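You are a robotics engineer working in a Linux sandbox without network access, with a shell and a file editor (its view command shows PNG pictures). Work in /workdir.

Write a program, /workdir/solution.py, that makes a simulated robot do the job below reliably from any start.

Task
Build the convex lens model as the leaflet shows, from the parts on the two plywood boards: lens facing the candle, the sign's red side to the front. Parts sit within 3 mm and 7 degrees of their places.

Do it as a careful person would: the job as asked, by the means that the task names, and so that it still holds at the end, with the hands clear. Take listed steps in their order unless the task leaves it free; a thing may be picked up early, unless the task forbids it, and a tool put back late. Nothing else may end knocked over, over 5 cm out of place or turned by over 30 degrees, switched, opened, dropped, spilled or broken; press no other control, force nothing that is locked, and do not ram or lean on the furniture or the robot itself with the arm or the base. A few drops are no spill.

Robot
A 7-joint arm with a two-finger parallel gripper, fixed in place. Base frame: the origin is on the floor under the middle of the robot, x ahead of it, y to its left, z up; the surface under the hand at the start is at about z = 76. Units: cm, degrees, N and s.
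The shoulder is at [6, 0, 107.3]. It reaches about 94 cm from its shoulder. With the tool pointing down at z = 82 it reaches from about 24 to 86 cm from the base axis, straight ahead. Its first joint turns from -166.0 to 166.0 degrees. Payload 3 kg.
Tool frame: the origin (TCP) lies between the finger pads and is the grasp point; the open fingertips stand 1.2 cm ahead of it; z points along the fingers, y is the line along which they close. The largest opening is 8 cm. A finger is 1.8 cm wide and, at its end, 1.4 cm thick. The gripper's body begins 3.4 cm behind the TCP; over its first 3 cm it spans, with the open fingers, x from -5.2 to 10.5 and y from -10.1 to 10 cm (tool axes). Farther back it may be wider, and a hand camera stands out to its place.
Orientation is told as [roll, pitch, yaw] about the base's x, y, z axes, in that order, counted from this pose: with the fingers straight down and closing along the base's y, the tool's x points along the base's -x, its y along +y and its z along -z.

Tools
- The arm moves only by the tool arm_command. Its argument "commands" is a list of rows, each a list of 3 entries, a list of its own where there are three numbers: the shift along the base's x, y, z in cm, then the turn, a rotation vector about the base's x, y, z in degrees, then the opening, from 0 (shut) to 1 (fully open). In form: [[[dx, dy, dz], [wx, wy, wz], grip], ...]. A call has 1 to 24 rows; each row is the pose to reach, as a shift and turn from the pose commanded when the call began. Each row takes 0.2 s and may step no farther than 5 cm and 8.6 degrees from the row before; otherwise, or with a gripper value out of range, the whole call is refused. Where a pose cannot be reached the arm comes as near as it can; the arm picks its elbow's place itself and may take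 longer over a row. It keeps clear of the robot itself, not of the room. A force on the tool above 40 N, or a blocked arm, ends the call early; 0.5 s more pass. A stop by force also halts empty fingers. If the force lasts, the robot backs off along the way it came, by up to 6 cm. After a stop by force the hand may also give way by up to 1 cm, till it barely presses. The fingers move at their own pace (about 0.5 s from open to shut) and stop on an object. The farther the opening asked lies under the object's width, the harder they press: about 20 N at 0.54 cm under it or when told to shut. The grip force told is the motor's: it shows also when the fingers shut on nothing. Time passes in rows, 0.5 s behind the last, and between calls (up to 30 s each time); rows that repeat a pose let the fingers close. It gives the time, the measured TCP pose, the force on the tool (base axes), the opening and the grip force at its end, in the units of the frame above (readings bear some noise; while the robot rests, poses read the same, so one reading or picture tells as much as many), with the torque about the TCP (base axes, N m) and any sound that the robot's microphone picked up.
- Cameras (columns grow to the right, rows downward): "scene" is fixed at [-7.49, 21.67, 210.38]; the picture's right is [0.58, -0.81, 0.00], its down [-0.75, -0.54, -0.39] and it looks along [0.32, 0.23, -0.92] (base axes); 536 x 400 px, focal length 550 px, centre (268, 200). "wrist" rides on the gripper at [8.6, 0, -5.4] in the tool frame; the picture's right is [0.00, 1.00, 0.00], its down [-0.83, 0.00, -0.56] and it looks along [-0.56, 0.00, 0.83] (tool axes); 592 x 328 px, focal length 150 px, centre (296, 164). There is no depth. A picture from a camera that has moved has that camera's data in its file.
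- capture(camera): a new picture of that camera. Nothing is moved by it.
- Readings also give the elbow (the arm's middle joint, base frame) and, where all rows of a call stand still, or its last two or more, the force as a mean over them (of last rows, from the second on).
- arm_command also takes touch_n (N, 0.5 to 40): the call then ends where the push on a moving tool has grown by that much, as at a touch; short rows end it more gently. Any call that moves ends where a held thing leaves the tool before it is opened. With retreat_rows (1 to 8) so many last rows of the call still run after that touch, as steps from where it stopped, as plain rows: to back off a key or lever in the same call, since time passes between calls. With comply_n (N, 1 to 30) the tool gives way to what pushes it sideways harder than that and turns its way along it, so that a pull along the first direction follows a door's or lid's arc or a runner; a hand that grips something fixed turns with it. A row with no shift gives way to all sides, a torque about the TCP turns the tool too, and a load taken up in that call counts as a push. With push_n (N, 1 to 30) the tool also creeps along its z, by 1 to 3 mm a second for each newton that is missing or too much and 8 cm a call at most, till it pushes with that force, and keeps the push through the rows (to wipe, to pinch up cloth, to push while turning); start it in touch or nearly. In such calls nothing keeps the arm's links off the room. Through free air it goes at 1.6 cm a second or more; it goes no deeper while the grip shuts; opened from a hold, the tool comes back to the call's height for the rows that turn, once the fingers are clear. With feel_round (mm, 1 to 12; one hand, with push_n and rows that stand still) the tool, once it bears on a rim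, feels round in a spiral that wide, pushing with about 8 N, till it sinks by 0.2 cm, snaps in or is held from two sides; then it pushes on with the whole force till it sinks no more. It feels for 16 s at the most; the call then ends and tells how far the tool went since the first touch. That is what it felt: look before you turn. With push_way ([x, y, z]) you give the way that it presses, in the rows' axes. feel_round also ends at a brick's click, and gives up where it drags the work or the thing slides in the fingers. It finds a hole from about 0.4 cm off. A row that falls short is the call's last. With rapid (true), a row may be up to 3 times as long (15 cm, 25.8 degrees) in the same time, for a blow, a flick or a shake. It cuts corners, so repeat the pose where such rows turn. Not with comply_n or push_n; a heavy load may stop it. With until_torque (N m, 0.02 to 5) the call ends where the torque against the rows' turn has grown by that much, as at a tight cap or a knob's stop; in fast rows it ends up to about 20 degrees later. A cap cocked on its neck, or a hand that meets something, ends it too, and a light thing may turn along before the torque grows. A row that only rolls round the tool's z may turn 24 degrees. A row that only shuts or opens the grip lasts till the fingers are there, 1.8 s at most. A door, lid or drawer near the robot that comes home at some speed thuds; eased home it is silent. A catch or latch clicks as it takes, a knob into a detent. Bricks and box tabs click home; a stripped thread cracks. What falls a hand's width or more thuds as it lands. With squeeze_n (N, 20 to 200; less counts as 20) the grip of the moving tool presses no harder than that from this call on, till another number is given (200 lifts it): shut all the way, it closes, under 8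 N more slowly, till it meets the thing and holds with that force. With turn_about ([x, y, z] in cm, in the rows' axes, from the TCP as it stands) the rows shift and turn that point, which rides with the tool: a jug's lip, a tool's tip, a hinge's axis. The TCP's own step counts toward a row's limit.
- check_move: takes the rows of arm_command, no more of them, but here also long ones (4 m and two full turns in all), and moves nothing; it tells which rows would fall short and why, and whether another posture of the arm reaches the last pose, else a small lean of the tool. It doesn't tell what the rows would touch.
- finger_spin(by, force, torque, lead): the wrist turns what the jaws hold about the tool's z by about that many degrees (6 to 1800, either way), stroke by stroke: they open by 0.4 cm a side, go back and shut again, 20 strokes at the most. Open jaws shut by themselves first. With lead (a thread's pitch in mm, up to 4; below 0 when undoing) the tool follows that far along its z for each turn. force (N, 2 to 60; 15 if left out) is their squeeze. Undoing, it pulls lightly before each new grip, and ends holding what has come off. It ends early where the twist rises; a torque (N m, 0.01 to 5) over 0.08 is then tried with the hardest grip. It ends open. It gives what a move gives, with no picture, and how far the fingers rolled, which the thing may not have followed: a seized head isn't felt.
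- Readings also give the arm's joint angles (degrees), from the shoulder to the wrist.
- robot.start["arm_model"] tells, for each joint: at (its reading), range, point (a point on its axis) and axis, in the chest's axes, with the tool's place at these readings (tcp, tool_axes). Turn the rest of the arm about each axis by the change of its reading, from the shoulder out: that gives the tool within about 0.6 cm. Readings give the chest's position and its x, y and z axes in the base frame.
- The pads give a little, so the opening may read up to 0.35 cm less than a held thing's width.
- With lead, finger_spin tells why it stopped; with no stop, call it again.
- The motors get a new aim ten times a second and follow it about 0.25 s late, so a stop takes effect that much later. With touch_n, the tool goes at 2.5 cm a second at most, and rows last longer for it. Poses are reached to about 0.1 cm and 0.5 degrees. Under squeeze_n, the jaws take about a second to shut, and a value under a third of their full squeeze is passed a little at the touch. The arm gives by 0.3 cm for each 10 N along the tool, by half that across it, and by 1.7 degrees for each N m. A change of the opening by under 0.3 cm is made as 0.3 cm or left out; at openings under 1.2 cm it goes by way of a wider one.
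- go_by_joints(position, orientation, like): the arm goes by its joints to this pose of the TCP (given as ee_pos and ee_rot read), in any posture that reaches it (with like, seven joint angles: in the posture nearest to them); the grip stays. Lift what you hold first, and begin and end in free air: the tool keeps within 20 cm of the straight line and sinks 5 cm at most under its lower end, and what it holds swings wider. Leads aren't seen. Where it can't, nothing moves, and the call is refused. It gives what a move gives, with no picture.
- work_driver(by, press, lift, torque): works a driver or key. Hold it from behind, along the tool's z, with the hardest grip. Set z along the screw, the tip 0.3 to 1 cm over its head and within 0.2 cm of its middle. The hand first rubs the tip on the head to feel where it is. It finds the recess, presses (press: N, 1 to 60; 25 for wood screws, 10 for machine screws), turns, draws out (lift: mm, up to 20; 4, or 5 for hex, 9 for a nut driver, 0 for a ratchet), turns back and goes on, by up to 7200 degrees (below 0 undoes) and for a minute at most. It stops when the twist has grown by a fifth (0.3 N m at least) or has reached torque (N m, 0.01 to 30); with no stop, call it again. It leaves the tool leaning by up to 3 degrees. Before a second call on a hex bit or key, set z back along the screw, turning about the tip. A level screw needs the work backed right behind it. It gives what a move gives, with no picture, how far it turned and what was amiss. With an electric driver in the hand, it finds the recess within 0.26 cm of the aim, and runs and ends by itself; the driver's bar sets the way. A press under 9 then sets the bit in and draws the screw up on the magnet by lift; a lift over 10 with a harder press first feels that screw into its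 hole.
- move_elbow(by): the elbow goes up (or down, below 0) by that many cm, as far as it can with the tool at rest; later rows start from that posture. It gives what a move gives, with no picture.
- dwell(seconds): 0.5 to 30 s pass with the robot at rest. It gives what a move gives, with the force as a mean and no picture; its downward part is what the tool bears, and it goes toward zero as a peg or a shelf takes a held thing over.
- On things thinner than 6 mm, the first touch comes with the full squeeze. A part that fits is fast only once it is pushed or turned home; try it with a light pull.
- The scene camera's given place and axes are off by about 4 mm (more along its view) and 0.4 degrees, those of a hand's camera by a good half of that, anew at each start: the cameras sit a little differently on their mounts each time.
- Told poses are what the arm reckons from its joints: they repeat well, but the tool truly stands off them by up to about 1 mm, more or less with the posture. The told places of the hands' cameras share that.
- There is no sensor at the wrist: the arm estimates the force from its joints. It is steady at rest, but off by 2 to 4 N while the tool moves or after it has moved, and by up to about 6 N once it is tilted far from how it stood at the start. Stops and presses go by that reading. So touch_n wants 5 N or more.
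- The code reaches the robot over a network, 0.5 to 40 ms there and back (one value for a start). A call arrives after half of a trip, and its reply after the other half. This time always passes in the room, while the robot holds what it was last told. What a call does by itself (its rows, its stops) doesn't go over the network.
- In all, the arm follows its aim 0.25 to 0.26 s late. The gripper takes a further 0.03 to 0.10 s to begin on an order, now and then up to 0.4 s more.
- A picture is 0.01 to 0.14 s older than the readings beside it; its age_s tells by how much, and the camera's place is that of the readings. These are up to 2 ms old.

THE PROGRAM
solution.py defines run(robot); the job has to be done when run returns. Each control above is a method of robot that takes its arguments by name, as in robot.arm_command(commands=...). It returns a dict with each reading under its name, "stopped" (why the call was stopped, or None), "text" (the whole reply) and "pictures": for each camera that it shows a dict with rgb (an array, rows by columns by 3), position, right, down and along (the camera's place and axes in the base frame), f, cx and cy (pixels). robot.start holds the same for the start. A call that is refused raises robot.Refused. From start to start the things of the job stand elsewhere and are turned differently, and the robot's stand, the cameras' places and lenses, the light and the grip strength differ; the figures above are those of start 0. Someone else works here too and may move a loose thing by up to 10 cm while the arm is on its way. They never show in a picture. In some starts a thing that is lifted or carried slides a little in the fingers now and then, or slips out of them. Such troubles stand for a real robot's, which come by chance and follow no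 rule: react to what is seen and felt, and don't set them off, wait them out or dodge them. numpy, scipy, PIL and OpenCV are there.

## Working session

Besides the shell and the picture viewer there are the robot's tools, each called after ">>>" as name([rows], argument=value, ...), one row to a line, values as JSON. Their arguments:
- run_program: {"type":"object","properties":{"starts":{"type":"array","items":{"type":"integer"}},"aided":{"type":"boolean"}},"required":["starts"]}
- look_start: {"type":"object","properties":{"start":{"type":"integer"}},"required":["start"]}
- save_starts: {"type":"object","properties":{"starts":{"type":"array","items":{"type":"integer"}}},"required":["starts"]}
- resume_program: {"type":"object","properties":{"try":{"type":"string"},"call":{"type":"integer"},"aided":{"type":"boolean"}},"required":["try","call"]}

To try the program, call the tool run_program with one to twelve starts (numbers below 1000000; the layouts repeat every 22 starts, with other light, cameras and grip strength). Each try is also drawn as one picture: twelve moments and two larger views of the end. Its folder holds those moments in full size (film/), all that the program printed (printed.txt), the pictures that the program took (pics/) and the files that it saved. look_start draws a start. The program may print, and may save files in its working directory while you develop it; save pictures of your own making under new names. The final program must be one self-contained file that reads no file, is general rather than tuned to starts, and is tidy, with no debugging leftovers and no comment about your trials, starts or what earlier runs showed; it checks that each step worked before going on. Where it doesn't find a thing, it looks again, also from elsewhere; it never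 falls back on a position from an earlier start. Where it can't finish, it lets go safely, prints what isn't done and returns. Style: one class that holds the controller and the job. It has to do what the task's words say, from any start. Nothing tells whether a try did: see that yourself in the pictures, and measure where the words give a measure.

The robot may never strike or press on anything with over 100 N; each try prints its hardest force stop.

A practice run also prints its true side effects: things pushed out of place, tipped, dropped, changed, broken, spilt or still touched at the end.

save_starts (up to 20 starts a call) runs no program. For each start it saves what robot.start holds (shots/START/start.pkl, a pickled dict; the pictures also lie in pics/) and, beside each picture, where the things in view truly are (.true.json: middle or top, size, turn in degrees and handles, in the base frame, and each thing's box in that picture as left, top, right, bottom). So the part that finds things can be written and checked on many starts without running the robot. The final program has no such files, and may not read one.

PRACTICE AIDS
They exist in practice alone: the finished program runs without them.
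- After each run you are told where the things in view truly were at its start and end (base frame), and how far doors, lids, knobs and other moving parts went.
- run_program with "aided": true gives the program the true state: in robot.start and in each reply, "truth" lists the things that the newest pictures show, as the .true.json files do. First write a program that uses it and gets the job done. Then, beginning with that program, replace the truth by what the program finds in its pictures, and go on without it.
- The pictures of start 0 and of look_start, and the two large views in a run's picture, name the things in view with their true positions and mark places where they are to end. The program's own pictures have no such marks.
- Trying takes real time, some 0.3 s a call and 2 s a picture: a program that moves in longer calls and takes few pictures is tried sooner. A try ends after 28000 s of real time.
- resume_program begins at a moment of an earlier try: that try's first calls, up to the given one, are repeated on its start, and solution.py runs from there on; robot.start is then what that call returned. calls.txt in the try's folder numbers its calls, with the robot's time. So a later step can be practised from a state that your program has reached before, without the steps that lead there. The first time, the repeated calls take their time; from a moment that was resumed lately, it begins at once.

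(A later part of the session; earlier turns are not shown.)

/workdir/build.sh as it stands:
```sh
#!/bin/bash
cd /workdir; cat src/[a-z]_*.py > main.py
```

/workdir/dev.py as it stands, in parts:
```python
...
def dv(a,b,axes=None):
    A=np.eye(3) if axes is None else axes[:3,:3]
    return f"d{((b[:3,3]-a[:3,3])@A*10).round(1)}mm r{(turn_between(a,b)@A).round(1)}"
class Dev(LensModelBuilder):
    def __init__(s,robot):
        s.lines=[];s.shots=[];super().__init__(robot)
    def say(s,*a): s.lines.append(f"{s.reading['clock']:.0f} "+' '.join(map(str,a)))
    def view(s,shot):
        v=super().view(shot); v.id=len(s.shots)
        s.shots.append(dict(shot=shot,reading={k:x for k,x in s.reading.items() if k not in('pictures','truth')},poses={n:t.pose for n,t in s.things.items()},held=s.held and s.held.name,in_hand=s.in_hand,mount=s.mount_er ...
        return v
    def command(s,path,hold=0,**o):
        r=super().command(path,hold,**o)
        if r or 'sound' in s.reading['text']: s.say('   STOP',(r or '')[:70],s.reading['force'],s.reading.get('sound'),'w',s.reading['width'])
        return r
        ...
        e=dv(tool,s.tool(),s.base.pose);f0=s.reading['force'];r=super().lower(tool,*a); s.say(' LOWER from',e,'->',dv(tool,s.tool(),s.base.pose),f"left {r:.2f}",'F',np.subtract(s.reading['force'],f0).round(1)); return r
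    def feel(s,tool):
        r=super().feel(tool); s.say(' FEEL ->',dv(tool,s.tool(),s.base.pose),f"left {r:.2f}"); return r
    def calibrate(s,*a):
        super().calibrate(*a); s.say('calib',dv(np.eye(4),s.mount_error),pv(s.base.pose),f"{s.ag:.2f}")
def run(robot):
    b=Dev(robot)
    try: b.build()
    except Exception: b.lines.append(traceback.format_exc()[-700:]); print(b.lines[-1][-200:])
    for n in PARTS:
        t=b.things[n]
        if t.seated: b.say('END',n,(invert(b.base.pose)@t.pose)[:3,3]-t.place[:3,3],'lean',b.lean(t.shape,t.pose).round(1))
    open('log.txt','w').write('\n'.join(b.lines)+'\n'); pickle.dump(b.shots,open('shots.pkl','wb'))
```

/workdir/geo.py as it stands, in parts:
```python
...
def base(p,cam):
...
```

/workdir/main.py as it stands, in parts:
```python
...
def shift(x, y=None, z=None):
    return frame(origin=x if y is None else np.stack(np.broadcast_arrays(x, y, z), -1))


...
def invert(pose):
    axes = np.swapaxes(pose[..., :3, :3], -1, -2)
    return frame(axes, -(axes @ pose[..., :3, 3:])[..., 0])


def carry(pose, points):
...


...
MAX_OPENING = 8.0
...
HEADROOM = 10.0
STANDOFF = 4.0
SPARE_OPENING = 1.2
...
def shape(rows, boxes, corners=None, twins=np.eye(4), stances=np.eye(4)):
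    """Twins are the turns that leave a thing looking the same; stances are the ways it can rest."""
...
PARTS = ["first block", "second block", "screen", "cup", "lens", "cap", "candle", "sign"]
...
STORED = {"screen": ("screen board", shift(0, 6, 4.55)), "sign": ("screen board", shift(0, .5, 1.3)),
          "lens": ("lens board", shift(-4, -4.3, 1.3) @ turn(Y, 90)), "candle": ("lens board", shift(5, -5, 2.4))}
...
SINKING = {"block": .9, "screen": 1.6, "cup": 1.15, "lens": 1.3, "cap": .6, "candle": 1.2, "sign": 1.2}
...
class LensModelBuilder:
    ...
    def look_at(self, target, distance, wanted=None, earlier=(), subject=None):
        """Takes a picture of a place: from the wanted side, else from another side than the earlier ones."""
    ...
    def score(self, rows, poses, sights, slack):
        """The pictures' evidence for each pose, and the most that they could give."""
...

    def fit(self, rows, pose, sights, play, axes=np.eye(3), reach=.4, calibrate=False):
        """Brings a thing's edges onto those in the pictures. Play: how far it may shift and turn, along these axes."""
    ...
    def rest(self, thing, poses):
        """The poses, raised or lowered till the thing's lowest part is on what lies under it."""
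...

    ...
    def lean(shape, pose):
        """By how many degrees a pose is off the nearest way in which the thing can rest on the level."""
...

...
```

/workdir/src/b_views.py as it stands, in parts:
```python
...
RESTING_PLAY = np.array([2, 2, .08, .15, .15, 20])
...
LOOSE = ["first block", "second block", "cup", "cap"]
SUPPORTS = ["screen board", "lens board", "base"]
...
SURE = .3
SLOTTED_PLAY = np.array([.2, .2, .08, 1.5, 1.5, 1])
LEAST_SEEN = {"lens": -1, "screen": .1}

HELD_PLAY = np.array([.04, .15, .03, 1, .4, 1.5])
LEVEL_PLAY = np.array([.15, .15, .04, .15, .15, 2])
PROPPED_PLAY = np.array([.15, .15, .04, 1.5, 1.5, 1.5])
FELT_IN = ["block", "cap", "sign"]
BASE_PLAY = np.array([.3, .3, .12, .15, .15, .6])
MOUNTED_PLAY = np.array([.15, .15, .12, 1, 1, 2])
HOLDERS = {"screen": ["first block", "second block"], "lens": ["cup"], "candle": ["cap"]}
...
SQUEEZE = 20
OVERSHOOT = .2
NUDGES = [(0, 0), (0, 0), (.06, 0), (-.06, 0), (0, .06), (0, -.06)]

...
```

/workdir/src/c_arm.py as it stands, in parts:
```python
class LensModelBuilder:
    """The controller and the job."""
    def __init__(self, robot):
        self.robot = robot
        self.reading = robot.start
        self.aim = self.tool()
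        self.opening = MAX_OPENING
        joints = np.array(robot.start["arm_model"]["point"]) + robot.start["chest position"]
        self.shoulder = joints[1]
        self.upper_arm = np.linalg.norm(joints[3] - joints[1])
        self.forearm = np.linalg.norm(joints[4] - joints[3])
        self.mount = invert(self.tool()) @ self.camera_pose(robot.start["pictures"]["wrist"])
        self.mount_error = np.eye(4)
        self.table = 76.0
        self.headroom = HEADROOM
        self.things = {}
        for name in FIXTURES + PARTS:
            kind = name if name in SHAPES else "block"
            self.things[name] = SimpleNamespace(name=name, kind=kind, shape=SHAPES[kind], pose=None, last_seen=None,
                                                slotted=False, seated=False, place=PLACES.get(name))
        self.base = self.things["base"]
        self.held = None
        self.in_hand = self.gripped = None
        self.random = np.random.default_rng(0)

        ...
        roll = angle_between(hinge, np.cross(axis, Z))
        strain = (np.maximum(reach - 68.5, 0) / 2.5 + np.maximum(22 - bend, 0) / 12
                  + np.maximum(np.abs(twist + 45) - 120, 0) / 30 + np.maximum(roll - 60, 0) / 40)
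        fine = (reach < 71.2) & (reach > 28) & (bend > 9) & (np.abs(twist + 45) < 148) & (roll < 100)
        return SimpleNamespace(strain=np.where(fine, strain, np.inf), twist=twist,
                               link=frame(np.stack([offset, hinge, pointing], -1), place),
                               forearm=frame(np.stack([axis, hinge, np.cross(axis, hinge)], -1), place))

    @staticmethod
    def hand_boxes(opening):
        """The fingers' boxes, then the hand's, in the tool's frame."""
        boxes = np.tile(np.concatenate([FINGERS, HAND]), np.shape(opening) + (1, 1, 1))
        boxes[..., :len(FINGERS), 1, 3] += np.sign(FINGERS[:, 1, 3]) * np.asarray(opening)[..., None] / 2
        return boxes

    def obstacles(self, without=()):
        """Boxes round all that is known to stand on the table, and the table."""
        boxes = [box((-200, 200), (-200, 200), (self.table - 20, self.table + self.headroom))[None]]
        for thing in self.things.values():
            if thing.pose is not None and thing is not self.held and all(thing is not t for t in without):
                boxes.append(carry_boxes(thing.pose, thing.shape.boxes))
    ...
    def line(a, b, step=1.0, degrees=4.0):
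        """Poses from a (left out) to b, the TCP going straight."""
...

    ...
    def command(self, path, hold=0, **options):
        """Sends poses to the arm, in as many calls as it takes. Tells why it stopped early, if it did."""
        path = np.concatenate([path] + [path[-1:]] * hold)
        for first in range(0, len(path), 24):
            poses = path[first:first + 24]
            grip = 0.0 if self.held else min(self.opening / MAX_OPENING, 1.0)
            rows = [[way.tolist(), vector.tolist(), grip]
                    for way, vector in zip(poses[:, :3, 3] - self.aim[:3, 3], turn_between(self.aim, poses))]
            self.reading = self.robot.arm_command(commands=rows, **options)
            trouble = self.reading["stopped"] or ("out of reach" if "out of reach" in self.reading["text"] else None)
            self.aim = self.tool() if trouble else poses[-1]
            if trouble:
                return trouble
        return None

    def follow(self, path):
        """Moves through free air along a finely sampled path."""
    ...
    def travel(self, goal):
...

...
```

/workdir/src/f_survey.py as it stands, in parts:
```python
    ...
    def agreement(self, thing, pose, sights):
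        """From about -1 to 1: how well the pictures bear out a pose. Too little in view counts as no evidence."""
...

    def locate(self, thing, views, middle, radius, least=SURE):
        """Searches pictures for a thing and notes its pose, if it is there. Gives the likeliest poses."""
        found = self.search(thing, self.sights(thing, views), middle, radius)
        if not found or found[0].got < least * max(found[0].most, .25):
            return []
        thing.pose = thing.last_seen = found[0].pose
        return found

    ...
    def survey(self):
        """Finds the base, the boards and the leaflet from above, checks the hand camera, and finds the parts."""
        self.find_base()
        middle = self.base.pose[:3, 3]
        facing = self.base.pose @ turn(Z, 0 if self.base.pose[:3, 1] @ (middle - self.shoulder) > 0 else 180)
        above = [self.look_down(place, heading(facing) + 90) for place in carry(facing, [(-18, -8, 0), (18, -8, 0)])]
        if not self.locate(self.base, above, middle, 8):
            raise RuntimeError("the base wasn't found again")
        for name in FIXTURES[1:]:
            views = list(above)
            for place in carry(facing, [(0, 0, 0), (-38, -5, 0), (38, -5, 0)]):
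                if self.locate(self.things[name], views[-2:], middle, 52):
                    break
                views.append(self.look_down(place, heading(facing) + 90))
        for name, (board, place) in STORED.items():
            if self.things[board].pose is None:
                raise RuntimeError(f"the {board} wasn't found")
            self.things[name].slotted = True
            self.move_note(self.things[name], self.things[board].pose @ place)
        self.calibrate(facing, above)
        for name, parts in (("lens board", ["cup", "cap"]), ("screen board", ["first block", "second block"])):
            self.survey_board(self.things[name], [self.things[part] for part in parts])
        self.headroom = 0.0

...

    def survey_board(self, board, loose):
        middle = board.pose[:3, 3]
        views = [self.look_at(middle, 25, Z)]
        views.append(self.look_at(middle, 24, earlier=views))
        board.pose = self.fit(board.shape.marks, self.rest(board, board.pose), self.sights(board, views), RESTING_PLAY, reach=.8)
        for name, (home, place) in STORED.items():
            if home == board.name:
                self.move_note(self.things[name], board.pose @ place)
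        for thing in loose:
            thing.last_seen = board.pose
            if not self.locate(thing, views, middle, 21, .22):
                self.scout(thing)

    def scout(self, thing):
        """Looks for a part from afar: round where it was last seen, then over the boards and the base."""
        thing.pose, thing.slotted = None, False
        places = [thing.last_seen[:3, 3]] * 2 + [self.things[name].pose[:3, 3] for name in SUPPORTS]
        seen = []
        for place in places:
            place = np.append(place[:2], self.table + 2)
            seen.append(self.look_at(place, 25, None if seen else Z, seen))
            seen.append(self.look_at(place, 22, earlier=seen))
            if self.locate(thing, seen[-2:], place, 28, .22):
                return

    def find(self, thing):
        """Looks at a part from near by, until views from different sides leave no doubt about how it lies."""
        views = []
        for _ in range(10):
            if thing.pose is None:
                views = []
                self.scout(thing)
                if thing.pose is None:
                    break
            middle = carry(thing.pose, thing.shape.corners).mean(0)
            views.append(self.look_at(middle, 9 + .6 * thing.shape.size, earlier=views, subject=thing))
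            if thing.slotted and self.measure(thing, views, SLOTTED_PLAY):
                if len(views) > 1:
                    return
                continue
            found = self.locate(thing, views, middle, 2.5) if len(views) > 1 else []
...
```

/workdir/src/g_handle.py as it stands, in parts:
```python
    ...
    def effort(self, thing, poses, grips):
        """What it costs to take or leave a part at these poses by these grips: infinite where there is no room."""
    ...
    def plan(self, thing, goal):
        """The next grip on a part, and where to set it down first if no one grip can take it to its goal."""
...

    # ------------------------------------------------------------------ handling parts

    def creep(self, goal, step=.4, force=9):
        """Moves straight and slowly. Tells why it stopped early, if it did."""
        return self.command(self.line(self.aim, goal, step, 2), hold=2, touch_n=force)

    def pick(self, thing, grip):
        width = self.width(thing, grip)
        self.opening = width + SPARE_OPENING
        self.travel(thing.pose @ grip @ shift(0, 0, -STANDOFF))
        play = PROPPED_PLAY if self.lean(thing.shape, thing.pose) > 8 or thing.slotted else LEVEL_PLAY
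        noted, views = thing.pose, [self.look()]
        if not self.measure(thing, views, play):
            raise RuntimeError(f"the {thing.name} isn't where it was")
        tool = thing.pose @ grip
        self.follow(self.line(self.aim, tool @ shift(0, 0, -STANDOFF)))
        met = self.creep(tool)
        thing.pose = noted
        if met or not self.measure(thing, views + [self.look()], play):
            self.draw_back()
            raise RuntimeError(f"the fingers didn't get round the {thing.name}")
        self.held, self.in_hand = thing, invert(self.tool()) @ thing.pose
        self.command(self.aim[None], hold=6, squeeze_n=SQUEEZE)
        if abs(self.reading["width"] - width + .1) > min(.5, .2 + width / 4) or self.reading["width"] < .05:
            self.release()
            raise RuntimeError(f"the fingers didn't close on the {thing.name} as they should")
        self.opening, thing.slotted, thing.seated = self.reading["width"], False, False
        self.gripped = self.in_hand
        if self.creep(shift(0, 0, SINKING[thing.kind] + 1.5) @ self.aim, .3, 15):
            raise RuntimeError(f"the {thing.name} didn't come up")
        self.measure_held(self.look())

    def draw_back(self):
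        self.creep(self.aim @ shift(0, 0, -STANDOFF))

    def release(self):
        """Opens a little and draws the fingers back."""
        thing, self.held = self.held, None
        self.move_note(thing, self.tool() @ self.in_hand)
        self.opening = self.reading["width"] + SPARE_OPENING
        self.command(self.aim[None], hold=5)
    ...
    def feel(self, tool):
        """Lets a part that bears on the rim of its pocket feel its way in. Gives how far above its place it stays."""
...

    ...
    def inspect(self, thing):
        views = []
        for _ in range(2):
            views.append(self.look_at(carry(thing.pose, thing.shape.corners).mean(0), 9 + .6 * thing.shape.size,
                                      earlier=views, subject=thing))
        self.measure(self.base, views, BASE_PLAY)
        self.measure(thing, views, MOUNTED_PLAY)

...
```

>>> resume_program(try="013_start9", call=132)

```text
start 9: the program ran to its end; ended at 292 s after 9 calls; force stops 0; side effects: lm cup is still touched; picture: runs/014_start9/film.png
truly, at the start (base frame, cm): lens model base middle [42.3, 53.5, 77.8], turned -46.0 degrees; slotted block middle [13.4, 82.4, 79.2], turned -73.0 degrees; slotted block middle [17.4, 67.3, 79.2], turned -41.0 degrees; white screen board middle [24.0, 82.2, 82.1], turned -53.0 degrees; red title sign middle [19.7, 79.0, 78.9], turned -53.0 degrees; slit paper cup middle [74.3, 27.0, 81.4], turned -80.0 degrees; round glass lens middle [58.8, 28.8, 78.9], turned -132.0 degrees; green bottle cap middle [55.4, 30.8, 78.5], turned 65.0 degrees; yellow candle middle [65.1, 22.3, 80.0], turned 138.0 degrees; lens parts board middle [64.7, 29.4, 76.8], turned -42.0 degrees
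truly, at the end (base frame, cm): lens model base middle [42.3, 53.5, 77.8], turned -46.0 degrees; slotted block middle [29.3, 61.9, 79.1], turned -46.0 degrees; slotted block middle [34.2, 66.7, 79.1], turned -46.0 degrees; white screen board middle [31.6, 64.4, 84.8], turned -136.0 degrees; red title sign middle [19.7, 79.0, 78.9], turned -53.0 degrees; slit paper cup middle [74.4, 27.0, 84.2], turned -81.0 degrees; round glass lens middle [58.8, 28.8, 78.9], turned -132.0 degrees; green bottle cap middle [55.4, 30.8, 78.5], turned 65.0 degrees; yellow candle middle [65.1, 22.3, 80.0], turned 138.0 degrees; lens parts board middle [64.7, 29.4, 76.8], turned -42.0 degrees; lens model leaflet middle [76.4, 54.0, 90.8], turned -44.0 degrees; base board middle [84.2, 61.7, 76.8], turned -45.0 degrees
truly, parts that move: lighter trigger slides from 0 (shut) to 8 (open) mm: -0 at the start, -0 to -0 on the way, -0 at the end
6.64
5.5 5.54 0.1 [-0.7, -0.6, 1.4]
5.15 5.19 2.4 [0.1, -0.3, 2.4]
4.8 4.92 5.9 [0.8, -0.2, 2.6]
4.8 4.91 5.7 [1.0, -1.0, 0.5]
4.8 4.91 5.9 [0.9, -0.9, 0.3]
```

```bash
cd /workdir
python - <<'E'
s=open('src/g_handle.py').read()
head=s[:s.index("    # ------------------------------------------------------------------ handling parts")]
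tail='''    # ------------------------------------------------------------------ handling parts

    def creep(self, goal, step=.4, force=9):
        """Moves straight and slowly. Tells why it stopped early, if it did."""
        return self.command(self.line(self.aim, goal, step, 2), hold=2, touch_n=force)

    def settle(self, goal):
        """Creeps to a pose and corrects what the arm falls short of it."""
        aim = goal
        for _ in range(3):
            if self.creep(aim):
                return
            miss = goal[:3, 3] - self.tool()[:3, 3]
            if np.linalg.norm(miss[:2]) < .035:
                return
            aim = shift(.8 * miss) @ aim

    def pick(self, thing, grip):
        width = self.width(thing, grip)
        self.opening = width + SPARE_OPENING
        self.travel(thing.pose @ grip @ shift(0, 0, -STANDOFF))
        play = PROPPED_PLAY if self.lean(thing.shape, thing.pose) > 8 or thing.slotted else LEVEL_PLAY
        noted, views = thing.pose, [self.look()]
        if self.keep_track(views, thing) or not self.measure(thing, views, play):
            raise RuntimeError(f"things have moved round the {thing.name}")
        tool = thing.pose @ grip
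        self.follow(self.line(self.aim, tool @ shift(0, 0, -STANDOFF)))
        met = self.creep(tool)
        thing.pose = noted
        if met or not self.measure(thing, views + [self.look()], play):
            self.draw_back()
            raise RuntimeError(f"the fingers didn't get round the {thing.name}")
        self.held, self.in_hand = thing, invert(self.tool()) @ thing.pose
        self.command(self.aim[None], hold=6, squeeze_n=SQUEEZE)
        if not self.holding() or abs(self.reading["width"] - width + .1) > .2 + width / 8:
            self.release()
            raise RuntimeError(f"the fingers didn't close on the {thing.name} as they should")
        self.opening, thing.slotted, thing.seated = self.reading["width"], False, False
        self.gripped = self.in_hand
        if self.creep(shift(0, 0, SINKING[thing.kind] + 1.5) @ self.aim, .3, 15):
            raise RuntimeError(f"the {thing.name} didn't come up")
        self.measure_held(self.look())

    def holding(self):
        return self.reading["width"] > .1 and self.reading["grasp_force"] > 1.5

    def draw_back(self):
        self.creep(self.aim @ shift(0, 0, -STANDOFF))

    def release(self):
        """Opens a little and draws the fingers back."""
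        thing, self.held = self.held, None
        thing.pose = self.tool() @ self.in_hand
        self.opening = max(self.reading["width"], self.width(thing, invert(self.in_hand))) + SPARE_OPENING
        self.command(self.aim[None], hold=5)
        self.draw_back()

    def measure_held(self, view):
        """Corrects the pose of the held part in the hand."""
        thing, tool = self.held, self.tool()
        if not self.holding():
            raise RuntimeError(f"the {thing.name} slipped out")
        sights = self.sights(thing, [view])
        pose = self.fit(thing.shape.marks, tool @ self.gripped, sights, HELD_PLAY, tool[:3, :3], .3)
        if self.agreement(thing, pose, sights) < LEAST_SEEN.get(thing.kind, SURE):
            raise RuntimeError(f"the {thing.name} isn't in the hand as it should be")
        self.in_hand = invert(tool) @ pose

    def lower(self, tool):
        """Lowers the held part till it bears. Gives how far above the aimed-at pose it stays."""
        way = tool[2, 3] - self.tool()[2, 3] - OVERSHOOT.get(self.held.kind, .2)
        self.creep(shift(0, 0, way) @ self.aim, .1, 7)
        return self.tool()[2, 3] - tool[2, 3]

    def ease(self):
        """Takes the arm's push off a part that bears on something."""
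        self.command((shift(0, 0, max(self.tool()[2, 3] - self.aim[2, 3], 0)) @ self.aim)[None], hold=1)

    def set_down(self, thing, pose):
        self.travel(shift(0, 0, 1.5) @ pose @ invert(self.in_hand))
        self.measure_held(self.look())
        self.lower(self.rest(thing, self.tool() @ self.in_hand) @ invert(self.in_hand))
        self.ease()
        self.release()

    def goal(self, thing):
        """Where a part goes, given how the parts that hold it have come to stand."""
        holders = [self.things[name] for name in HOLDERS.get(thing.name, ())]
        offsets = [holder.pose[:3, 3] - (self.base.pose @ holder.place)[:3, 3] for holder in holders]
        return shift(np.mean(offsets or [np.zeros(3)], 0) * (1, 1, 0)) @ self.base.pose @ thing.place

    def insert(self, thing):
        sinking = SINKING[thing.kind]
        twin = thing.shape.twins[self.effort(thing, self.goal(thing) @ thing.shape.twins, invert(self.in_hand)).argmin()]

        def tool(height):
            return shift(0, 0, height) @ self.goal(thing) @ twin @ invert(self.in_hand)

        def sight():
            view = self.look()
            self.measure_held(view)
            if not self.measure(self.base, [view], BASE_PLAY):
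                raise RuntimeError("the base isn't where it was")
            for name in HOLDERS.get(thing.name, ()):
                self.measure(self.things[name], [view], MOUNTED_PLAY)

        self.travel(tool(sinking + 1.5))
        sight()
        self.creep(tool(sinking + .5))
        for nudge in NUDGES:
            sight()
            self.settle(shift(self.base.pose[:3, :2] @ nudge) @ tool(sinking + .2))
            if self.lower(tool(0)) < .4 * sinking:
                self.ease()
                self.release()
                return
            self.creep(shift(0, 0, .5) @ self.tool())
        raise RuntimeError(f"the {thing.name} doesn't go into its place")

    def inspect(self, thing):
        views = []
        for _ in range(2):
            views.append(self.look_at(carry(thing.pose, thing.shape.corners).mean(0), 9 + .6 * thing.shape.size,
                                      earlier=views, subject=thing))
        self.measure(self.base, views, BASE_PLAY)
        self.measure(thing, views, MOUNTED_PLAY)

    def recover(self):
        if self.held is None:
            return
        if self.holding():
            raise RuntimeError("still holding")
        thing, self.held = self.held, None
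        thing.pose = self.rest(thing, self.tool() @ self.in_hand)
        self.scout(thing)

    def install(self, thing):
        for _ in range(6):
            try:
                self.find(thing)
                grip, station = self.plan(thing, self.goal(thing))
                self.pick(thing, grip)
                if station is not None:
                    self.set_down(thing, station)
                    continue
                self.insert(thing)
                thing.seated = True
                self.inspect(thing)
                return
            except RuntimeError as trouble:
                self.report(trouble)
                self.recover()
        raise RuntimeError(f"the {thing.name} isn't in its place")

    def report(self, trouble):
        print(trouble)

    def build(self):
        self.survey()
        for name in PARTS:
            self.install(self.things[name])


def run(robot):
    LensModelBuilder(robot).build()
'''
open('src/g_handle.py','w').write(head+tail)

s=open('src/c_arm.py').read()
s=s.replace("pose=None, last_seen=None,\n                                                slotted","pose=None,\n                                                slotted")
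s=s.replace("grip = 0.0 if self.held else min(self.opening / MAX_OPENING, 1.0)","grip = min((GENTLE_GRIP.get(self.held.kind, 0) if self.held else self.opening) / MAX_OPENING, 1.0)")
open('src/c_arm.py','w').write(s)

s=open('src/b_views.py').read()
s=s.replace("OVERSHOOT = .2","OVERSHOOT = {'cup': .1, 'lens': .1}\nGENTLE_GRIP = {'cup': 4.8}")
s=s.replace('LEAST_SEEN = {"lens": -1, "screen": .1}','LEAST_SEEN = {"lens": -1, "screen": -.15}')
s=s.replace("NUDGES = [(0, 0), (0, 0), (.06, 0), (-.06, 0), (0, .06), (0, -.06)]","NUDGES = [(0, 0)] * 2 + [(r * np.cos(a), r * np.sin(a)) for r in (.06, .12) for a in np.radians([0, 180, 90, 270, 45, 225, 135, 315])]")
s=s.replace('FELT_IN = ["block", "cap", "sign"]\n','')
open('src/b_views.py','w').write(s)

s=open('src/f_survey.py').read()
s=s.replace("thing.pose = thing.last_seen = found[0].pose","thing.pose = found[0].pose")
s=s.replace('''            self.things[name].slotted = True
            self.move_note(self.things[name], self.things[board].pose @ place)
''','''            self.things[name].slotted, self.things[name].pose = True, self.things[board].pose @ place
''')
s=s.replace('''    @staticmethod
    def move_note(thing, pose):
        thing.pose = thing.last_seen = pose

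''','')
s=s[:s.index("    def survey_board")]+'''    def survey_board(self, board, loose):
        middle = board.pose[:3, 3]
        views = [self.look_at(middle, 25, Z)]
        views.append(self.look_at(middle, 24, earlier=views))
        self.move(board, self.rest(board, board.pose))
        if not self.measure(board, views, RESTING_PLAY, .8):
            raise RuntimeError(f"the {board.name} wasn't found again")
        for thing in loose:
            if not self.locate(thing, views, middle, 21, FAINT):
                self.scout(thing, middle)

    def scout(self, thing, place):
        """Looks for a part from high up: round a place, then over the boards and the base."""
        headroom, self.headroom, seen = self.headroom, HEADROOM, []
        try:
            for place in [place] * 2 + [self.things[name].pose[:3, 3] for name in SUPPORTS]:
                place = np.append(place[:2], self.table + 2)
                seen.append(self.look_at(place, 25, None if seen else Z, seen))
                seen.append(self.look_at(place, 22, earlier=seen))
                if self.locate(thing, seen[-2:], place, 28, FAINT):
                    return
            raise RuntimeError(f"the {thing.name} wasn't found")
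        finally:
            self.headroom = headroom

    def keep_track(self, views, but):
        """Finds anew the loose parts that the pictures don't show where they were. Tells whether there were any."""
        moved = False
        for thing in (self.things[name] for name in LOOSE):
            if thing is not but and thing is not self.held and not thing.seated:
                sights = self.sights(thing, views[-1:])
                got, most = self.score(thing.shape.marks, thing.pose[None], sights, .15)[:, 0]
                if most > .35 and got < .1 * most:
                    noted = thing.pose
                    if not self.locate(thing, views[-1:], noted[:3, 3], 12):
                        self.scout(thing, noted[:3, 3])
                    moved |= np.linalg.norm(thing.pose[:3, 3] - noted[:3, 3]) > .7
        return moved

    def look_closely(self, thing, earlier):
        middle = carry(thing.pose, thing.shape.corners).mean(0)
        return self.look_at(middle, 9 + .6 * thing.shape.size, earlier=earlier, subject=thing)

    def find(self, thing):
        """Looks at a part from near by, until views from different sides leave no doubt about how it lies."""
        views = []
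        for _ in range(8):
            views.append(self.look_closely(thing, views))
            self.keep_track(views, thing)
            if thing.slotted:
                board = self.things[STORED[thing.name][0]]
                if not self.measure(board, views, BASE_PLAY):
                    self.scout(board, board.pose[:3, 3])
                    views = []
                elif len(views) > 1 and self.measure(thing, views, SLOTTED_PLAY):
                    return
                continue
            middle = thing.pose[:3, 3]
            found = self.locate(thing, views, middle, 2.5) if len(views) > 1 else []
            if not found or self.agreement(thing, thing.pose, self.sights(thing, views[-1:])) < SURE:
                views = views[-1:]
                if not self.locate(thing, views, middle, 12):
                    self.scout(thing, middle)
                    views = []
            elif len(found) == 1 or len(views) > 3 or found[0].got - found[1].got > .25 * found[0].got ** .5:
                return
        raise RuntimeError(f"the {thing.name} wasn't made out")

    def measure(self, thing, views, play, reach=.35):
        """Corrects the pose of a thing that should be about where it is noted. Tells whether it is there."""
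        sights = self.sights(thing, views)
        pose = self.fit(thing.shape.marks, thing.pose, sights, play, reach=reach)
        if self.agreement(thing, pose, sights[-1:]) < LEAST_SEEN.get(thing.kind, SURE):
            return False
        self.move(thing, pose)
        return True

    def move(self, thing, pose):
        """Notes a new pose of a thing, and so of the parts that stand in it."""
        for part in self.things.values():
            if (part.seated and thing is self.base) or (part.slotted and STORED[part.name][0] == thing.name):
                part.pose = pose @ invert(thing.pose) @ part.pose
        thing.pose = pose
'''
s=s.replace("        thing.pose = found[0].pose\n        return found","        self.move(thing, found[0].pose)\n        return found")
open('src/f_survey.py','w').write(s)
s=open('src/g_handle.py').read()
s=s.replace("self.scout(thing)","self.scout(thing, thing.pose[:3, 3])").replace('''            views.append(self.look_at(carry(thing.pose, thing.shape.corners).mean(0), 9 + .6 * thing.shape.size,
                                      earlier=views, subject=thing))''','''            views.append(self.look_closely(thing, views))''')
open('src/g_handle.py','w').write(s)
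open('src/b_views.py','a').write("FAINT = .22\n")

s=open('dev.py').read()
s=s.replace("""    def feel(s,tool):
        r=super().feel(tool); s.say(' FEEL ->',dv(tool,s.tool(),s.base.pose),f"left {r:.2f}"); return r
""","""    def report(s,t): s.say('TROUBLE',t)
    def look(s):
        r=s.robot.capture(camera="wrist"); v=s.view(r["pictures"]["wrist"]); s.shots[-1]['truth']=tr=r.get('truth')
        if tr and s.held:
            c=[t for t in tr if t['name']==TRUE[s.held.kind]]
            if c:
                c=min(c,key=lambda t:np.linalg.norm(np.subtract(t['centre'],s.tool()[:3,3])))
                s.say('   true in hand',carry(invert(s.tool()),[c['centre']])[0],'noted',s.in_hand[:3,3])
        return v
""")
s=s.replace("class Dev(","TRUE={'block':'slotted block','screen':'white screen board','sign':'red title sign','cup':'slit paper cup','lens':'round glass lens','cap':'green bottle cap','candle':'yellow candle'}\nclass Dev(")
s=s.replace("if r or 'sound' in s.reading['text']:","if (r and 'changed by as much' not in r) or 'sound' in s.reading['text']:").replace("(r or '')[:70]","(r or '')[:150]")
s=s.replace("print(b.lines[-1][-200:])","print(b.lines[-1][-100:])")
open('dev.py','w').write(s)
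E
./build.sh; python -c "import dev"; echo "import sys; sys.path.insert(0,'/workdir')
from dev import run" > solution.py
```

```text
(no output)
```

>>> run_program(starts=[5,9], aided=true)

```text
start 5: the program ran to its end; ended at 502 s after 262 calls; force stops 0; side effects: none; picture: runs/015_start5/film.png
truly, at the start (base frame, cm): lens model base middle [29.9, 62.5, 77.8], turned -48.0 degrees; slotted block middle [-6.2, 76.0, 79.2], turned -4.0 degrees; slotted block middle [6.1, 72.8, 79.2], turned -166.0 degrees; white screen board middle [6.5, 84.0, 82.1], turned -40.0 degrees; red title sign middle [3.0, 79.9, 78.9], turned -40.0 degrees; slit paper cup middle [56.5, 32.9, 81.4], turned -38.0 degrees; round glass lens middle [42.4, 30.8, 78.9], turned -140.0 degrees; green bottle cap middle [37.9, 32.2, 78.5], turned 5.0 degrees; yellow candle middle [47.6, 23.5, 80.0], turned 130.0 degrees; lens parts board middle [48.3, 30.5, 76.8], turned -50.0 degrees
truly, at the end (base frame, cm): lens model base middle [29.9, 62.5, 77.8], turned -48.0 degrees; slotted block middle [22.4, 75.9, 79.1], turned -48.0 degrees; slotted block middle [17.4, 71.4, 79.1], turned 132.0 degrees; white screen board middle [19.7, 73.9, 84.8], turned -138.0 degrees; red title sign middle [30.6, 54.2, 79.8], turned -48.0 degrees; slit paper cup middle [29.7, 62.8, 82.2], turned -138.0 degrees; round glass lens middle [29.8, 62.9, 86.7], turned -137.0 degrees; green bottle cap middle [39.3, 52.1, 78.7], turned -58.0 degrees; yellow candle middle [39.3, 52.1, 81.7], turned 81.0 degrees; screen parts board middle [2.7, 79.5, 76.8], turned -40.0 degrees; lens parts board middle [48.3, 30.5, 76.8], turned -50.0 degrees; lens model leaflet middle [63.6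, 60.2, 90.8], turned -50.0 degrees; candle middle [27.5, 96.9, 80.4], turned -25.0 degrees
truly, parts that move: lighter trigger slides from 0 (shut) to 8 (open) mm: -0 at the start, -0 to -0 on the way, -0 at the end

start 9: the program ran to its end; ended at 361 s after 186 calls; force stops 0; side effects: none; picture: runs/015_start9/film.png
truly, at the start (base frame, cm): lens model base middle [42.3, 53.5, 77.8], turned -46.0 degrees; slotted block middle [13.4, 82.4, 79.2], turned -73.0 degrees; slotted block middle [17.4, 67.3, 79.2], turned -41.0 degrees; white screen board middle [24.0, 82.2, 82.1], turned -53.0 degrees; red title sign middle [19.7, 79.0, 78.9], turned -53.0 degrees; slit paper cup middle [74.3, 27.0, 81.4], turned -80.0 degrees; round glass lens middle [58.8, 28.8, 78.9], turned -132.0 degrees; green bottle cap middle [55.4, 30.8, 78.5], turned 65.0 degrees; yellow candle middle [65.1, 22.3, 80.0], turned 138.0 degrees; lens parts board middle [64.7, 29.4, 76.8], turned -42.0 degrees
truly, at the end (base frame, cm): lens model base middle [42.3, 53.5, 77.8], turned -46.0 degrees; slotted block middle [34.2, 66.5, 79.1], turned -46.0 degrees; slotted block middle [29.4, 61.8, 79.1], turned -46.0 degrees; white screen board middle [31.9, 64.2, 84.8], turned -136.0 degrees; red title sign middle [19.7, 79.0, 78.9], turned -54.0 degrees; slit paper cup middle [42.0, 53.9, 82.2], turned -135.0 degrees; round glass lens middle [58.8, 28.8, 78.9], turned -132.0 degrees; green bottle cap middle [55.4, 30.8, 78.5], turned 65.0 degrees; lens parts board middle [64.7, 29.4, 76.8], turned -42.0 degrees; lens model leaflet middle [76.4, 54.0, 90.8], turned -44.0 degrees
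truly, parts that move: lighter trigger slides from 0 (shut) to 8 (open) mm: -0 at the start, -0 to -0 on the way, -0 at the end; matchbox tray slides from 0 (shut) to 98 (open) mm: 0 at the start, 0 to 0 on the way, 0 at the end
aise RuntimeError(f"the {thing.name} isn't in its place")
RuntimeError: the lens isn't in its place
```

```bash
cd /workdir; cat runs/015_start9/log.txt | grep -A200 "PLAN cup" | cut -c1-170
```

```text
280 PLAN cup [74.32 27.04 77.54] h99.6 t0.1 tool tilt 0.0 grip [0. 0. 7.] station None
284  measure cup [46] True 0.82 d[-0.2 -0.  -0.1]mm r[-0.  -0.   0.1]
289  measure cup [46, 47] True 0.68 d[ 0.1 -0.2  0.2]mm r[-0.1 -0.1 -0. ]
294    true in hand [ 0.11 -0.08  3.18] noted [0.05 0.02 6.97]
294  held [48] 0.40 d[ 0.1 -0.6  0.2]mm r[0.  0.1 0.1] y -0.04 w 4.83
294  picked w 4.83 7.4
299    true in hand [ 0.   -0.09  3.14] noted [ 0.06 -0.04  6.99]
299  held [49] 0.42 d[0.  0.1 0.2]mm r[-0.3  0.2 -0.3] y 0.03 w 4.83
299  measure base [49] True 0.79 d[ 0.5  0.6 -0.9]mm r[-0.  -0.1 -0.4]
301    true in hand [-0.05 -0.11  3.15] noted [0.05 0.03 6.99]
301  held [50] 0.43 d[-0.  -0.3  0.1]mm r[-0.1  0.3 -0.1] y -0.01 w 4.83
301  measure base [50] True 0.79 d[-0.2  0.1  0.1]mm r[-0.  -0.   0.3]
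304  LOWER from d[-0.   0.2 13.6]mm r[-0.2  0.1 -0.1] -> d[-0.5  0.2 11.1]mm r[-0.2  0.3 -0.2] left 1.11 F [-2.8 -1.1  0.1]
305    true in hand [ 0.   -0.12  3.23] noted [ 0.05 -0.01  6.99]
305  held [51] 0.79 d[ 0.4 -0.4  0.2]mm r[-0.1  0.3  0.2] y -0.03 w 5.33
305  measure base [51] True 0.78 d[-0.1 -0.2 -0.3]mm r[-0.  -0.1  0. ]
313  LOWER from d[-0.  -0.5 13.4]mm r[0.1 0.  0.2] -> d[0.1 0.  2.7]mm r[0.2 0.  0.2] left 0.27 F [2.  0.5 0.6]
326  measure base [52, 53] True 0.93 d[-0.7 -0.7  1.5]mm r[-0.   0.2  0.1]
326  measure cup [52, 53] True 0.88 d[-0.4  0.4 -1.5]mm r[-0.7  0.7  0. ]
330  measure lens board [54] True 0.83 d[-0.1  0.6  0. ]mm r[-0.   0.  -0.1]
335  measure lens board [54, 55] True 0.80 d[ 0.2 -0.1  0. ]mm r[-0. -0. -0.]
335  measure lens [54, 55] True 0.69 d[-0.6 -0.3  0.2]mm r[-0.   0.5 -0.2]
335 TROUBLE there is no room to grip the lens
336  measure lens board [56] True 0.82 d[ 0.2 -0.  -0.3]mm r[-0.1  0.  -0. ]
339  measure lens board [56, 57] True 0.93 d[-0.2 -0.1  0.2]mm r[-0.  -0.  -0.1]
339  measure lens [56, 57] True 0.42 d[ 0.1 -0.2 -0.1]mm r[ 0.  -0.2  0.3]
339 TROUBLE there is no room to grip the lens
341  measure lens board [58] True 0.80 d[-0.3  0.3 -0.2]mm r[ 0. -0.  0.]
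345  measure lens board [58, 59] True 0.95 d[ 0.3 -0.1  0.2]mm r[-0.   0.1  0.1]
345  measure lens [58, 59] True 0.60 d[ 0.6 -0.4 -0.2]mm r[-0.1  1.2  0.1]
345 TROUBLE there is no room to grip the lens
347  measure lens board [60] True 0.87 d[-0.1  0.1 -0. ]mm r[-0. -0. -0.]
350  measure lens board [60, 61] True 0.82 d[-0.   0.1  0. ]mm r[-0.  -0.1 -0. ]
350  measure lens [60, 61] True 0.74 d[ 0.  -0.2 -0.4]mm r[ 0.  -0.6 -0.4]
350 TROUBLE there is no room to grip the lens
352  measure lens board [62] True 0.80 d[ 0.4 -0.2 -0.2]mm r[0. 0. 0.]
355  measure lens board [62, 63] True 0.96 d[ 0.1  0.1 -0. ]mm r[-0.   0.1  0.2]
355  measure lens [62, 63] True 0.78 d[-0.1  0.7  0.2]mm r[ 0.  -0.3 -0.2]
355 TROUBLE there is no room to grip the lens
357  measure lens board [64] True 0.88 d[-0.6  0.   0.1]mm r[ 0.   0.  -0.1]
361  measure lens board [64, 65] True 0.81 d[-0.  0. -0.]mm r[-0. -0. -0.]
361  measure lens [64, 65] True 0.85 d[ 0.1 -0.3 -0.3]mm r[ 0.  -0.6 -0.2]
361 TROUBLE there is no room to grip the lens
Traceback (most recent call last):
  File "/workdir/dev.py", line 51, in run
    try: b.build()
         ~~~~~~~^^
  File "/workdir/main.py", line 1343, in build
    self.install(self.things[name])
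    ~~~~~~~~~~~~^^^^^^^^^^^^^^^^^^^
  File "/workdir/main.py", line 1335, in install
    raise RuntimeError(f"the {thing.name} isn't in its place")
RuntimeError: the lens isn't in its place

361 END first block [ 0.   -0.1   0.04] lean 0.6
361 END second block [-0.13 -0.07  0.11] lean 0.3
361 END screen [0.08 0.09 0.08] lean 0.3
361 END cup [-0.03  0.07  0.11] lean 0.8
```

```bash
cd /workdir; cat runs/015_start5/log.txt | grep -A200 "PLAN screen" | grep -v "measure base\|board" | cut -c1-150
```

```text
199 PLAN screen [ 6.57 84.04 81.98] h-40.4 t1.4 tool tilt 30.0 grip [0.  0.  4.6] station None
207  measure screen [33] True 0.68 d[-0.2 -0.6 -0. ]mm r[0.3 0.  0.2]
211  measure screen [33, 34] True 0.64 d[-0.7 -0.6  0. ]mm r[ 0.3 -0.1  0.1]
216    true in hand [2.23 0.02 3.78] noted [2.27 0.02 3.95]
216  held [35] 0.57 d[-0.1 -0.5  0. ]mm r[-0.3 -0.  -0.1] y -0.03 w 0.28
216  picked w 0.28 19.3
222    true in hand [2.29 0.03 3.75] noted [ 2.27 -0.03  3.95]
222  held [36] 0.87 d[-0.   0.1 -0. ]mm r[-0.2  0.   0.4] y 0.03 w 0.28
222  measure first block [36] True 0.42 d[ 0.1 -0.4 -0.2]mm r[ 0.2 -0.1  0.4]
222  measure second block [36] True 0.65 d[ 0.1 -0.2  0.5]mm r[ 0.1  0.2 -0.6]
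224    true in hand [2.25 0.01 3.8 ] noted [2.27 0.03 3.95]
224  held [37] 0.89 d[-0.   0.1 -0. ]mm r[-0.1  0.   0.2] y 0.03 w 0.28
224  measure first block [37] True 0.33 d[-0.1 -0.2 -0.1]mm r[ 0.1 -0.   0.4]
224  measure second block [37] True 0.70 d[ 0.1 -0.8  0.7]mm r[0.3 0.2 0.1]
233  LOWER from d[ 0.9 -0.1 17.7]mm r[ 0.  -0.2  0.2] -> d[ 0.2  0.1 -0.6]mm r[ 0.1 -0.2  0.2] left -0.06 F [-0.7 -2.5  4. ]
251  measure screen [38, 39] True 0.41 d[-1.6  1.3  0. ]mm r[ 0.  -0.3 -0.7]
258  locate cup [40] 12 [56.5  32.85 77.5 ] h141.4 t0.0 ['0.35/0.63', '0.12/0.37']
262  locate cup [40, 41] 2.5 [56.59 32.91 77.58] h141.3 t0.0 ['0.82/1.22', '0.03/1.24']
262 PLAN cup [56.59 32.91 77.58] h141.3 t0.0 tool tilt 0.0 grip [0. 0. 7.] station None
267  measure cup [42] True 0.76 d[-0.1 -0.2 -0.1]mm r[-0.  -0.  -0.1]
272  measure cup [42, 43] True 0.68 d[-0.2 -0.4 -0.2]mm r[-0.  -0.1  0. ]
274    STOP stopped in row 5: the held thing left the tool; the commanded pose is now the measured one [0.0, 0.5, 0.6] None w 4.44
276    true in hand [-0.05 -0.04  3.13] noted [-0.02  0.06  6.96]
276  held [44] 0.40 d[-0.1 -0.2 -0. ]mm r[-0.3  0.3 -0.3] y 0.04 w 4.9
276  picked w 4.9 7.2
281    true in hand [-0.   -0.01  3.12] noted [-0.03  0.04  6.96]
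281  held [45] 0.45 d[ 0.  -0.2  0.1]mm r[0.2 0.1 0. ] y 0.04 w 4.9
283    true in hand [0.02 0.03 3.15] noted [-0.02  0.04  6.97]
283  held [46] 0.46 d[-0.  -0.2 -0. ]mm r[ 0.1  0.1 -0.2] y 0.04 w 4.9
290  LOWER from d[-0.1  0.3 13.4]mm r[0.2 0.3 0. ] -> d[-0.6 -0.   2.8]mm r[ 0.2 -0.  -0.1] left 0.28 F [0.2 1.9 0.6]
302  measure cup [47, 48] True 0.83 d[ 1.5 -0.1 -1.4]mm r[-0.9 -0.6  0.2]
310  measure lens [49, 50] True 0.85 d[-0.2 -0.6 -0.3]mm r[-0.  -0.4  0.3]
310 PLAN lens [42.41 30.88 78.88] h129.7 t89.5 tool tilt 45.0 grip [ 0.8 -0.8 -0. ] station None
316  measure lens [51] True 0.91 d[-0.3  0.  -0. ]mm r[ 0.   0.1 -0.2]
321  measure lens [51, 52] True 0.87 d[-0.3  0.  -0. ]mm r[-0. -0. -0.]
326    true in hand [0.08 0.08 1.1 ] noted [-0.01 -0.01  1.08]
326  held [53] 0.81 d[-0.   0.5 -0. ]mm r[ 0.   0.  -0.4] y 0.05 w 0.63
326  picked w 0.63 17.4
338    true in hand [0.06 0.01 1.12] noted [-0.01  0.05  1.08]
338  held [54] 0.72 d[ 0.  -0.8 -0. ]mm r[ 0.  -0.   0.3] y -0.08 w 0.63
338  measure cup [54] True 0.65 d[ 0.3  0.4 -0.4]mm r[ 1.1 -0.5  0.5]
340    true in hand [0.03 0.03 1.13] noted [-0.01 -0.08  1.08]
340  held [55] 0.84 d[ 0.  -0.9 -0. ]mm r[-0.1  0.   0.5] y -0.1 w 0.63
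340  measure cup [55] True 0.70 d[0.2 0.6 0.1]mm r[ 0.4 -0.1  0.1]
348  LOWER from d[ 0.4  0.3 15.5]mm r[ 0.  -0.3 -0. ] -> d[-0.3  0.4  0.3]mm r[ 0.  -0.2 -0. ] left 0.03 F [-2.3  1.8  4.1]
358  measure lens [56, 57] True 0.70 d[-0.9  0.   0.1]mm r[-0.  -0.2 -0.3]
361  locate cap [58] 12 [37.98 32.35 78.45] h-4.8 t0.0 ['0.74/1.12', '0.24/1.15']
365  locate cap [58, 59] 2.5 [37.93 32.31 78.4 ] h-23.6 t0.0 ['1.54/2.20', '0.11/2.13']
365 PLAN cap [37.93 32.31 78.4 ] h150.4 t0.0 tool tilt 0.0 grip [0.  0.  1.4] station None
369  measure cap [60] True 0.81 d[-0.3 -0.2 -0.1]mm r[ 0. -0. -0.]
374  measure cap [60, 61] True 0.83 d[-0.5 -0.3 -0.2]mm r[ 0. -0.  0.]
379    true in hand [0.03 0.04 1.23] noted [-0.02 -0.    1.37]
379  held [62] 0.73 d[-0.1 -0.7 -0. ]mm r[-0.1  0.  -0. ] y -0.07 w 2.97
379  picked w 2.97 20.5
382    true in hand [0.08 0.04 1.24] noted [-0.03 -0.07  1.36]
382  held [63] 0.80 d[-0.4 -0.2 -0.3]mm r[-0.1  0.1 -0. ] y -0.03 w 2.97
384    true in hand [0.06 0.03 1.24] noted [-0.05 -0.03  1.33]
384  held [64] 0.82 d[-0.4 -0.2 -0.3]mm r[-0.1  0.1 -0. ] y -0.02 w 2.97
388  LOWER from d[ 0.2 -0.2  8.2]mm r[ 0.2  0.2 -0.1] -> d[-0.1 -0.1 -0.4]mm r[ 0.2  0.2 -0.1] left -0.04 F [-0.9 -1.3  5.4]
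400  measure cap [65, 66] True 0.78 d[-0.5 -0.5  0.7]mm r[ 0.2 -0.3  0.2]
409  measure candle [67, 68] True 0.77 d[-0.2 -0.1  0.1]mm r[-0.3  0.5 -0. ]
409 PLAN candle [47.63 23.55 79.99] h165.4 t0.5 tool tilt 1.0 grip [0.  0.  1.9] station None
413  measure candle [69] True 0.78 d[ 0.3 -0.1 -0. ]mm r[ 0.  -0.5 -0. ]
417  measure candle [69, 70] True 0.73 d[ 0.3 -0.4 -0.2]mm r[ 0.1 -0.4 -0. ]
423    true in hand [0.03 0.04 1.89] noted [0.07 0.02 1.9 ]
423  held [71] 0.76 d[-0.   0.6  0. ]mm r[ 0.2 -0.  -0. ] y 0.08 w 1.26
423  picked w 1.26 17.2
426    true in hand [0.09 0.03 1.9 ] noted [0.07 0.08 1.9 ]
426  held [72] 0.70 d[-0.   0.8 -0. ]mm r[-0.4 -0.  -0. ] y 0.1 w 1.26
426  measure cap [72] True 0.80 d[0.8 0.5 0.2]mm r[-0.   0.1 -0. ]
428    true in hand [ 0.11 -0.02  1.84] noted [0.07 0.1  1.89]
428  held [73] 0.71 d[-0.1  0.7 -0.1]mm r[-0. -0. -0.] y 0.09 w 1.26
428  measure cap [73] True 0.79 d[ 0.3  0.  -0.1]mm r[ 0.   0.1 -0. ]
434  LOWER from d[ 0.  -0.2 14.1]mm r[0.2 0.1 0.1] -> d[ 0.1  0.1 -1.7]mm r[0.2 0.1 0.1] left -0.17 F [-2.  -0.3  1.5]
446  measure candle [74, 75] True 0.62 d[ 0.  -0.3 -0.8]mm r[ 0.2 -0.1 -0.1]
462  measure sign [76, 77] True 0.63 d[-0.1  0.4  0.3]mm r[ 0.  -0.   0.1]
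462 PLAN sign [ 3.11 79.98 78.82] h-40.4 t0.4 tool tilt 10.0 grip [0.  0.  1.4] station None
466  measure sign [78] True 0.88 d[-0.3 -0.1  0. ]mm r[-0.  -0.3 -0.1]
470  measure sign [78, 79] True 0.83 d[-0.2 -0.1  0. ]mm r[-0.1  0.2  0. ]
476    true in hand [0.3  0.03 1.3 ] noted [ 0.25 -0.02  1.41]
476  held [80] 0.83 d[-0.1 -0.2 -0. ]mm r[ 0.2 -0.   0.1] y -0.04 w 0.28
476  picked w 0.28 20.0
482    true in hand [ 0.25 -0.    1.36] noted [ 0.24 -0.04  1.41]
482  held [81] 0.72 d[ 0.1 -0.1 -0. ]mm r[0.1 0.  0.1] y -0.03 w 0.28
483    true in hand [ 0.3  -0.01  1.32] noted [ 0.26 -0.03  1.41]
483  held [82] 0.76 d[-0.  -0.5 -0.1]mm r[0.  0.  0.1] y -0.07 w 0.28
491  LOWER from d[ 0.9 -0.5 13.5]mm r[-0.1  0.1 -0.1] -> d[ 0.8 -0.1  0.8]mm r[-0.1  0.2 -0.1] left 0.08 F [-1.2 -1.7  3.1]
502  measure sign [83, 84] True 0.78 d[ 0.2 -0.2  0.4]mm r[ 0.2 -0.   0.1]
502 END first block [-0.04 -0.03  0.08] lean 0.4
502 END second block [ 0.03 -0.09  0.24] lean 0.5
502 END screen [-0.11  0.08 -0.06] lean 0.6
502 END cup [0.14 0.11 0.12] lean 1.4
502 END lens [0.05 0.12 0.08] lean 0.4
502 END cap [ 0.04 -0.01  0.04] lean 0.2
502 END candle [ 0.05 -0.02 -0.24] lean 0.2
502 END sign [ 0.09 -0.03  0.12] lean 0.1
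```

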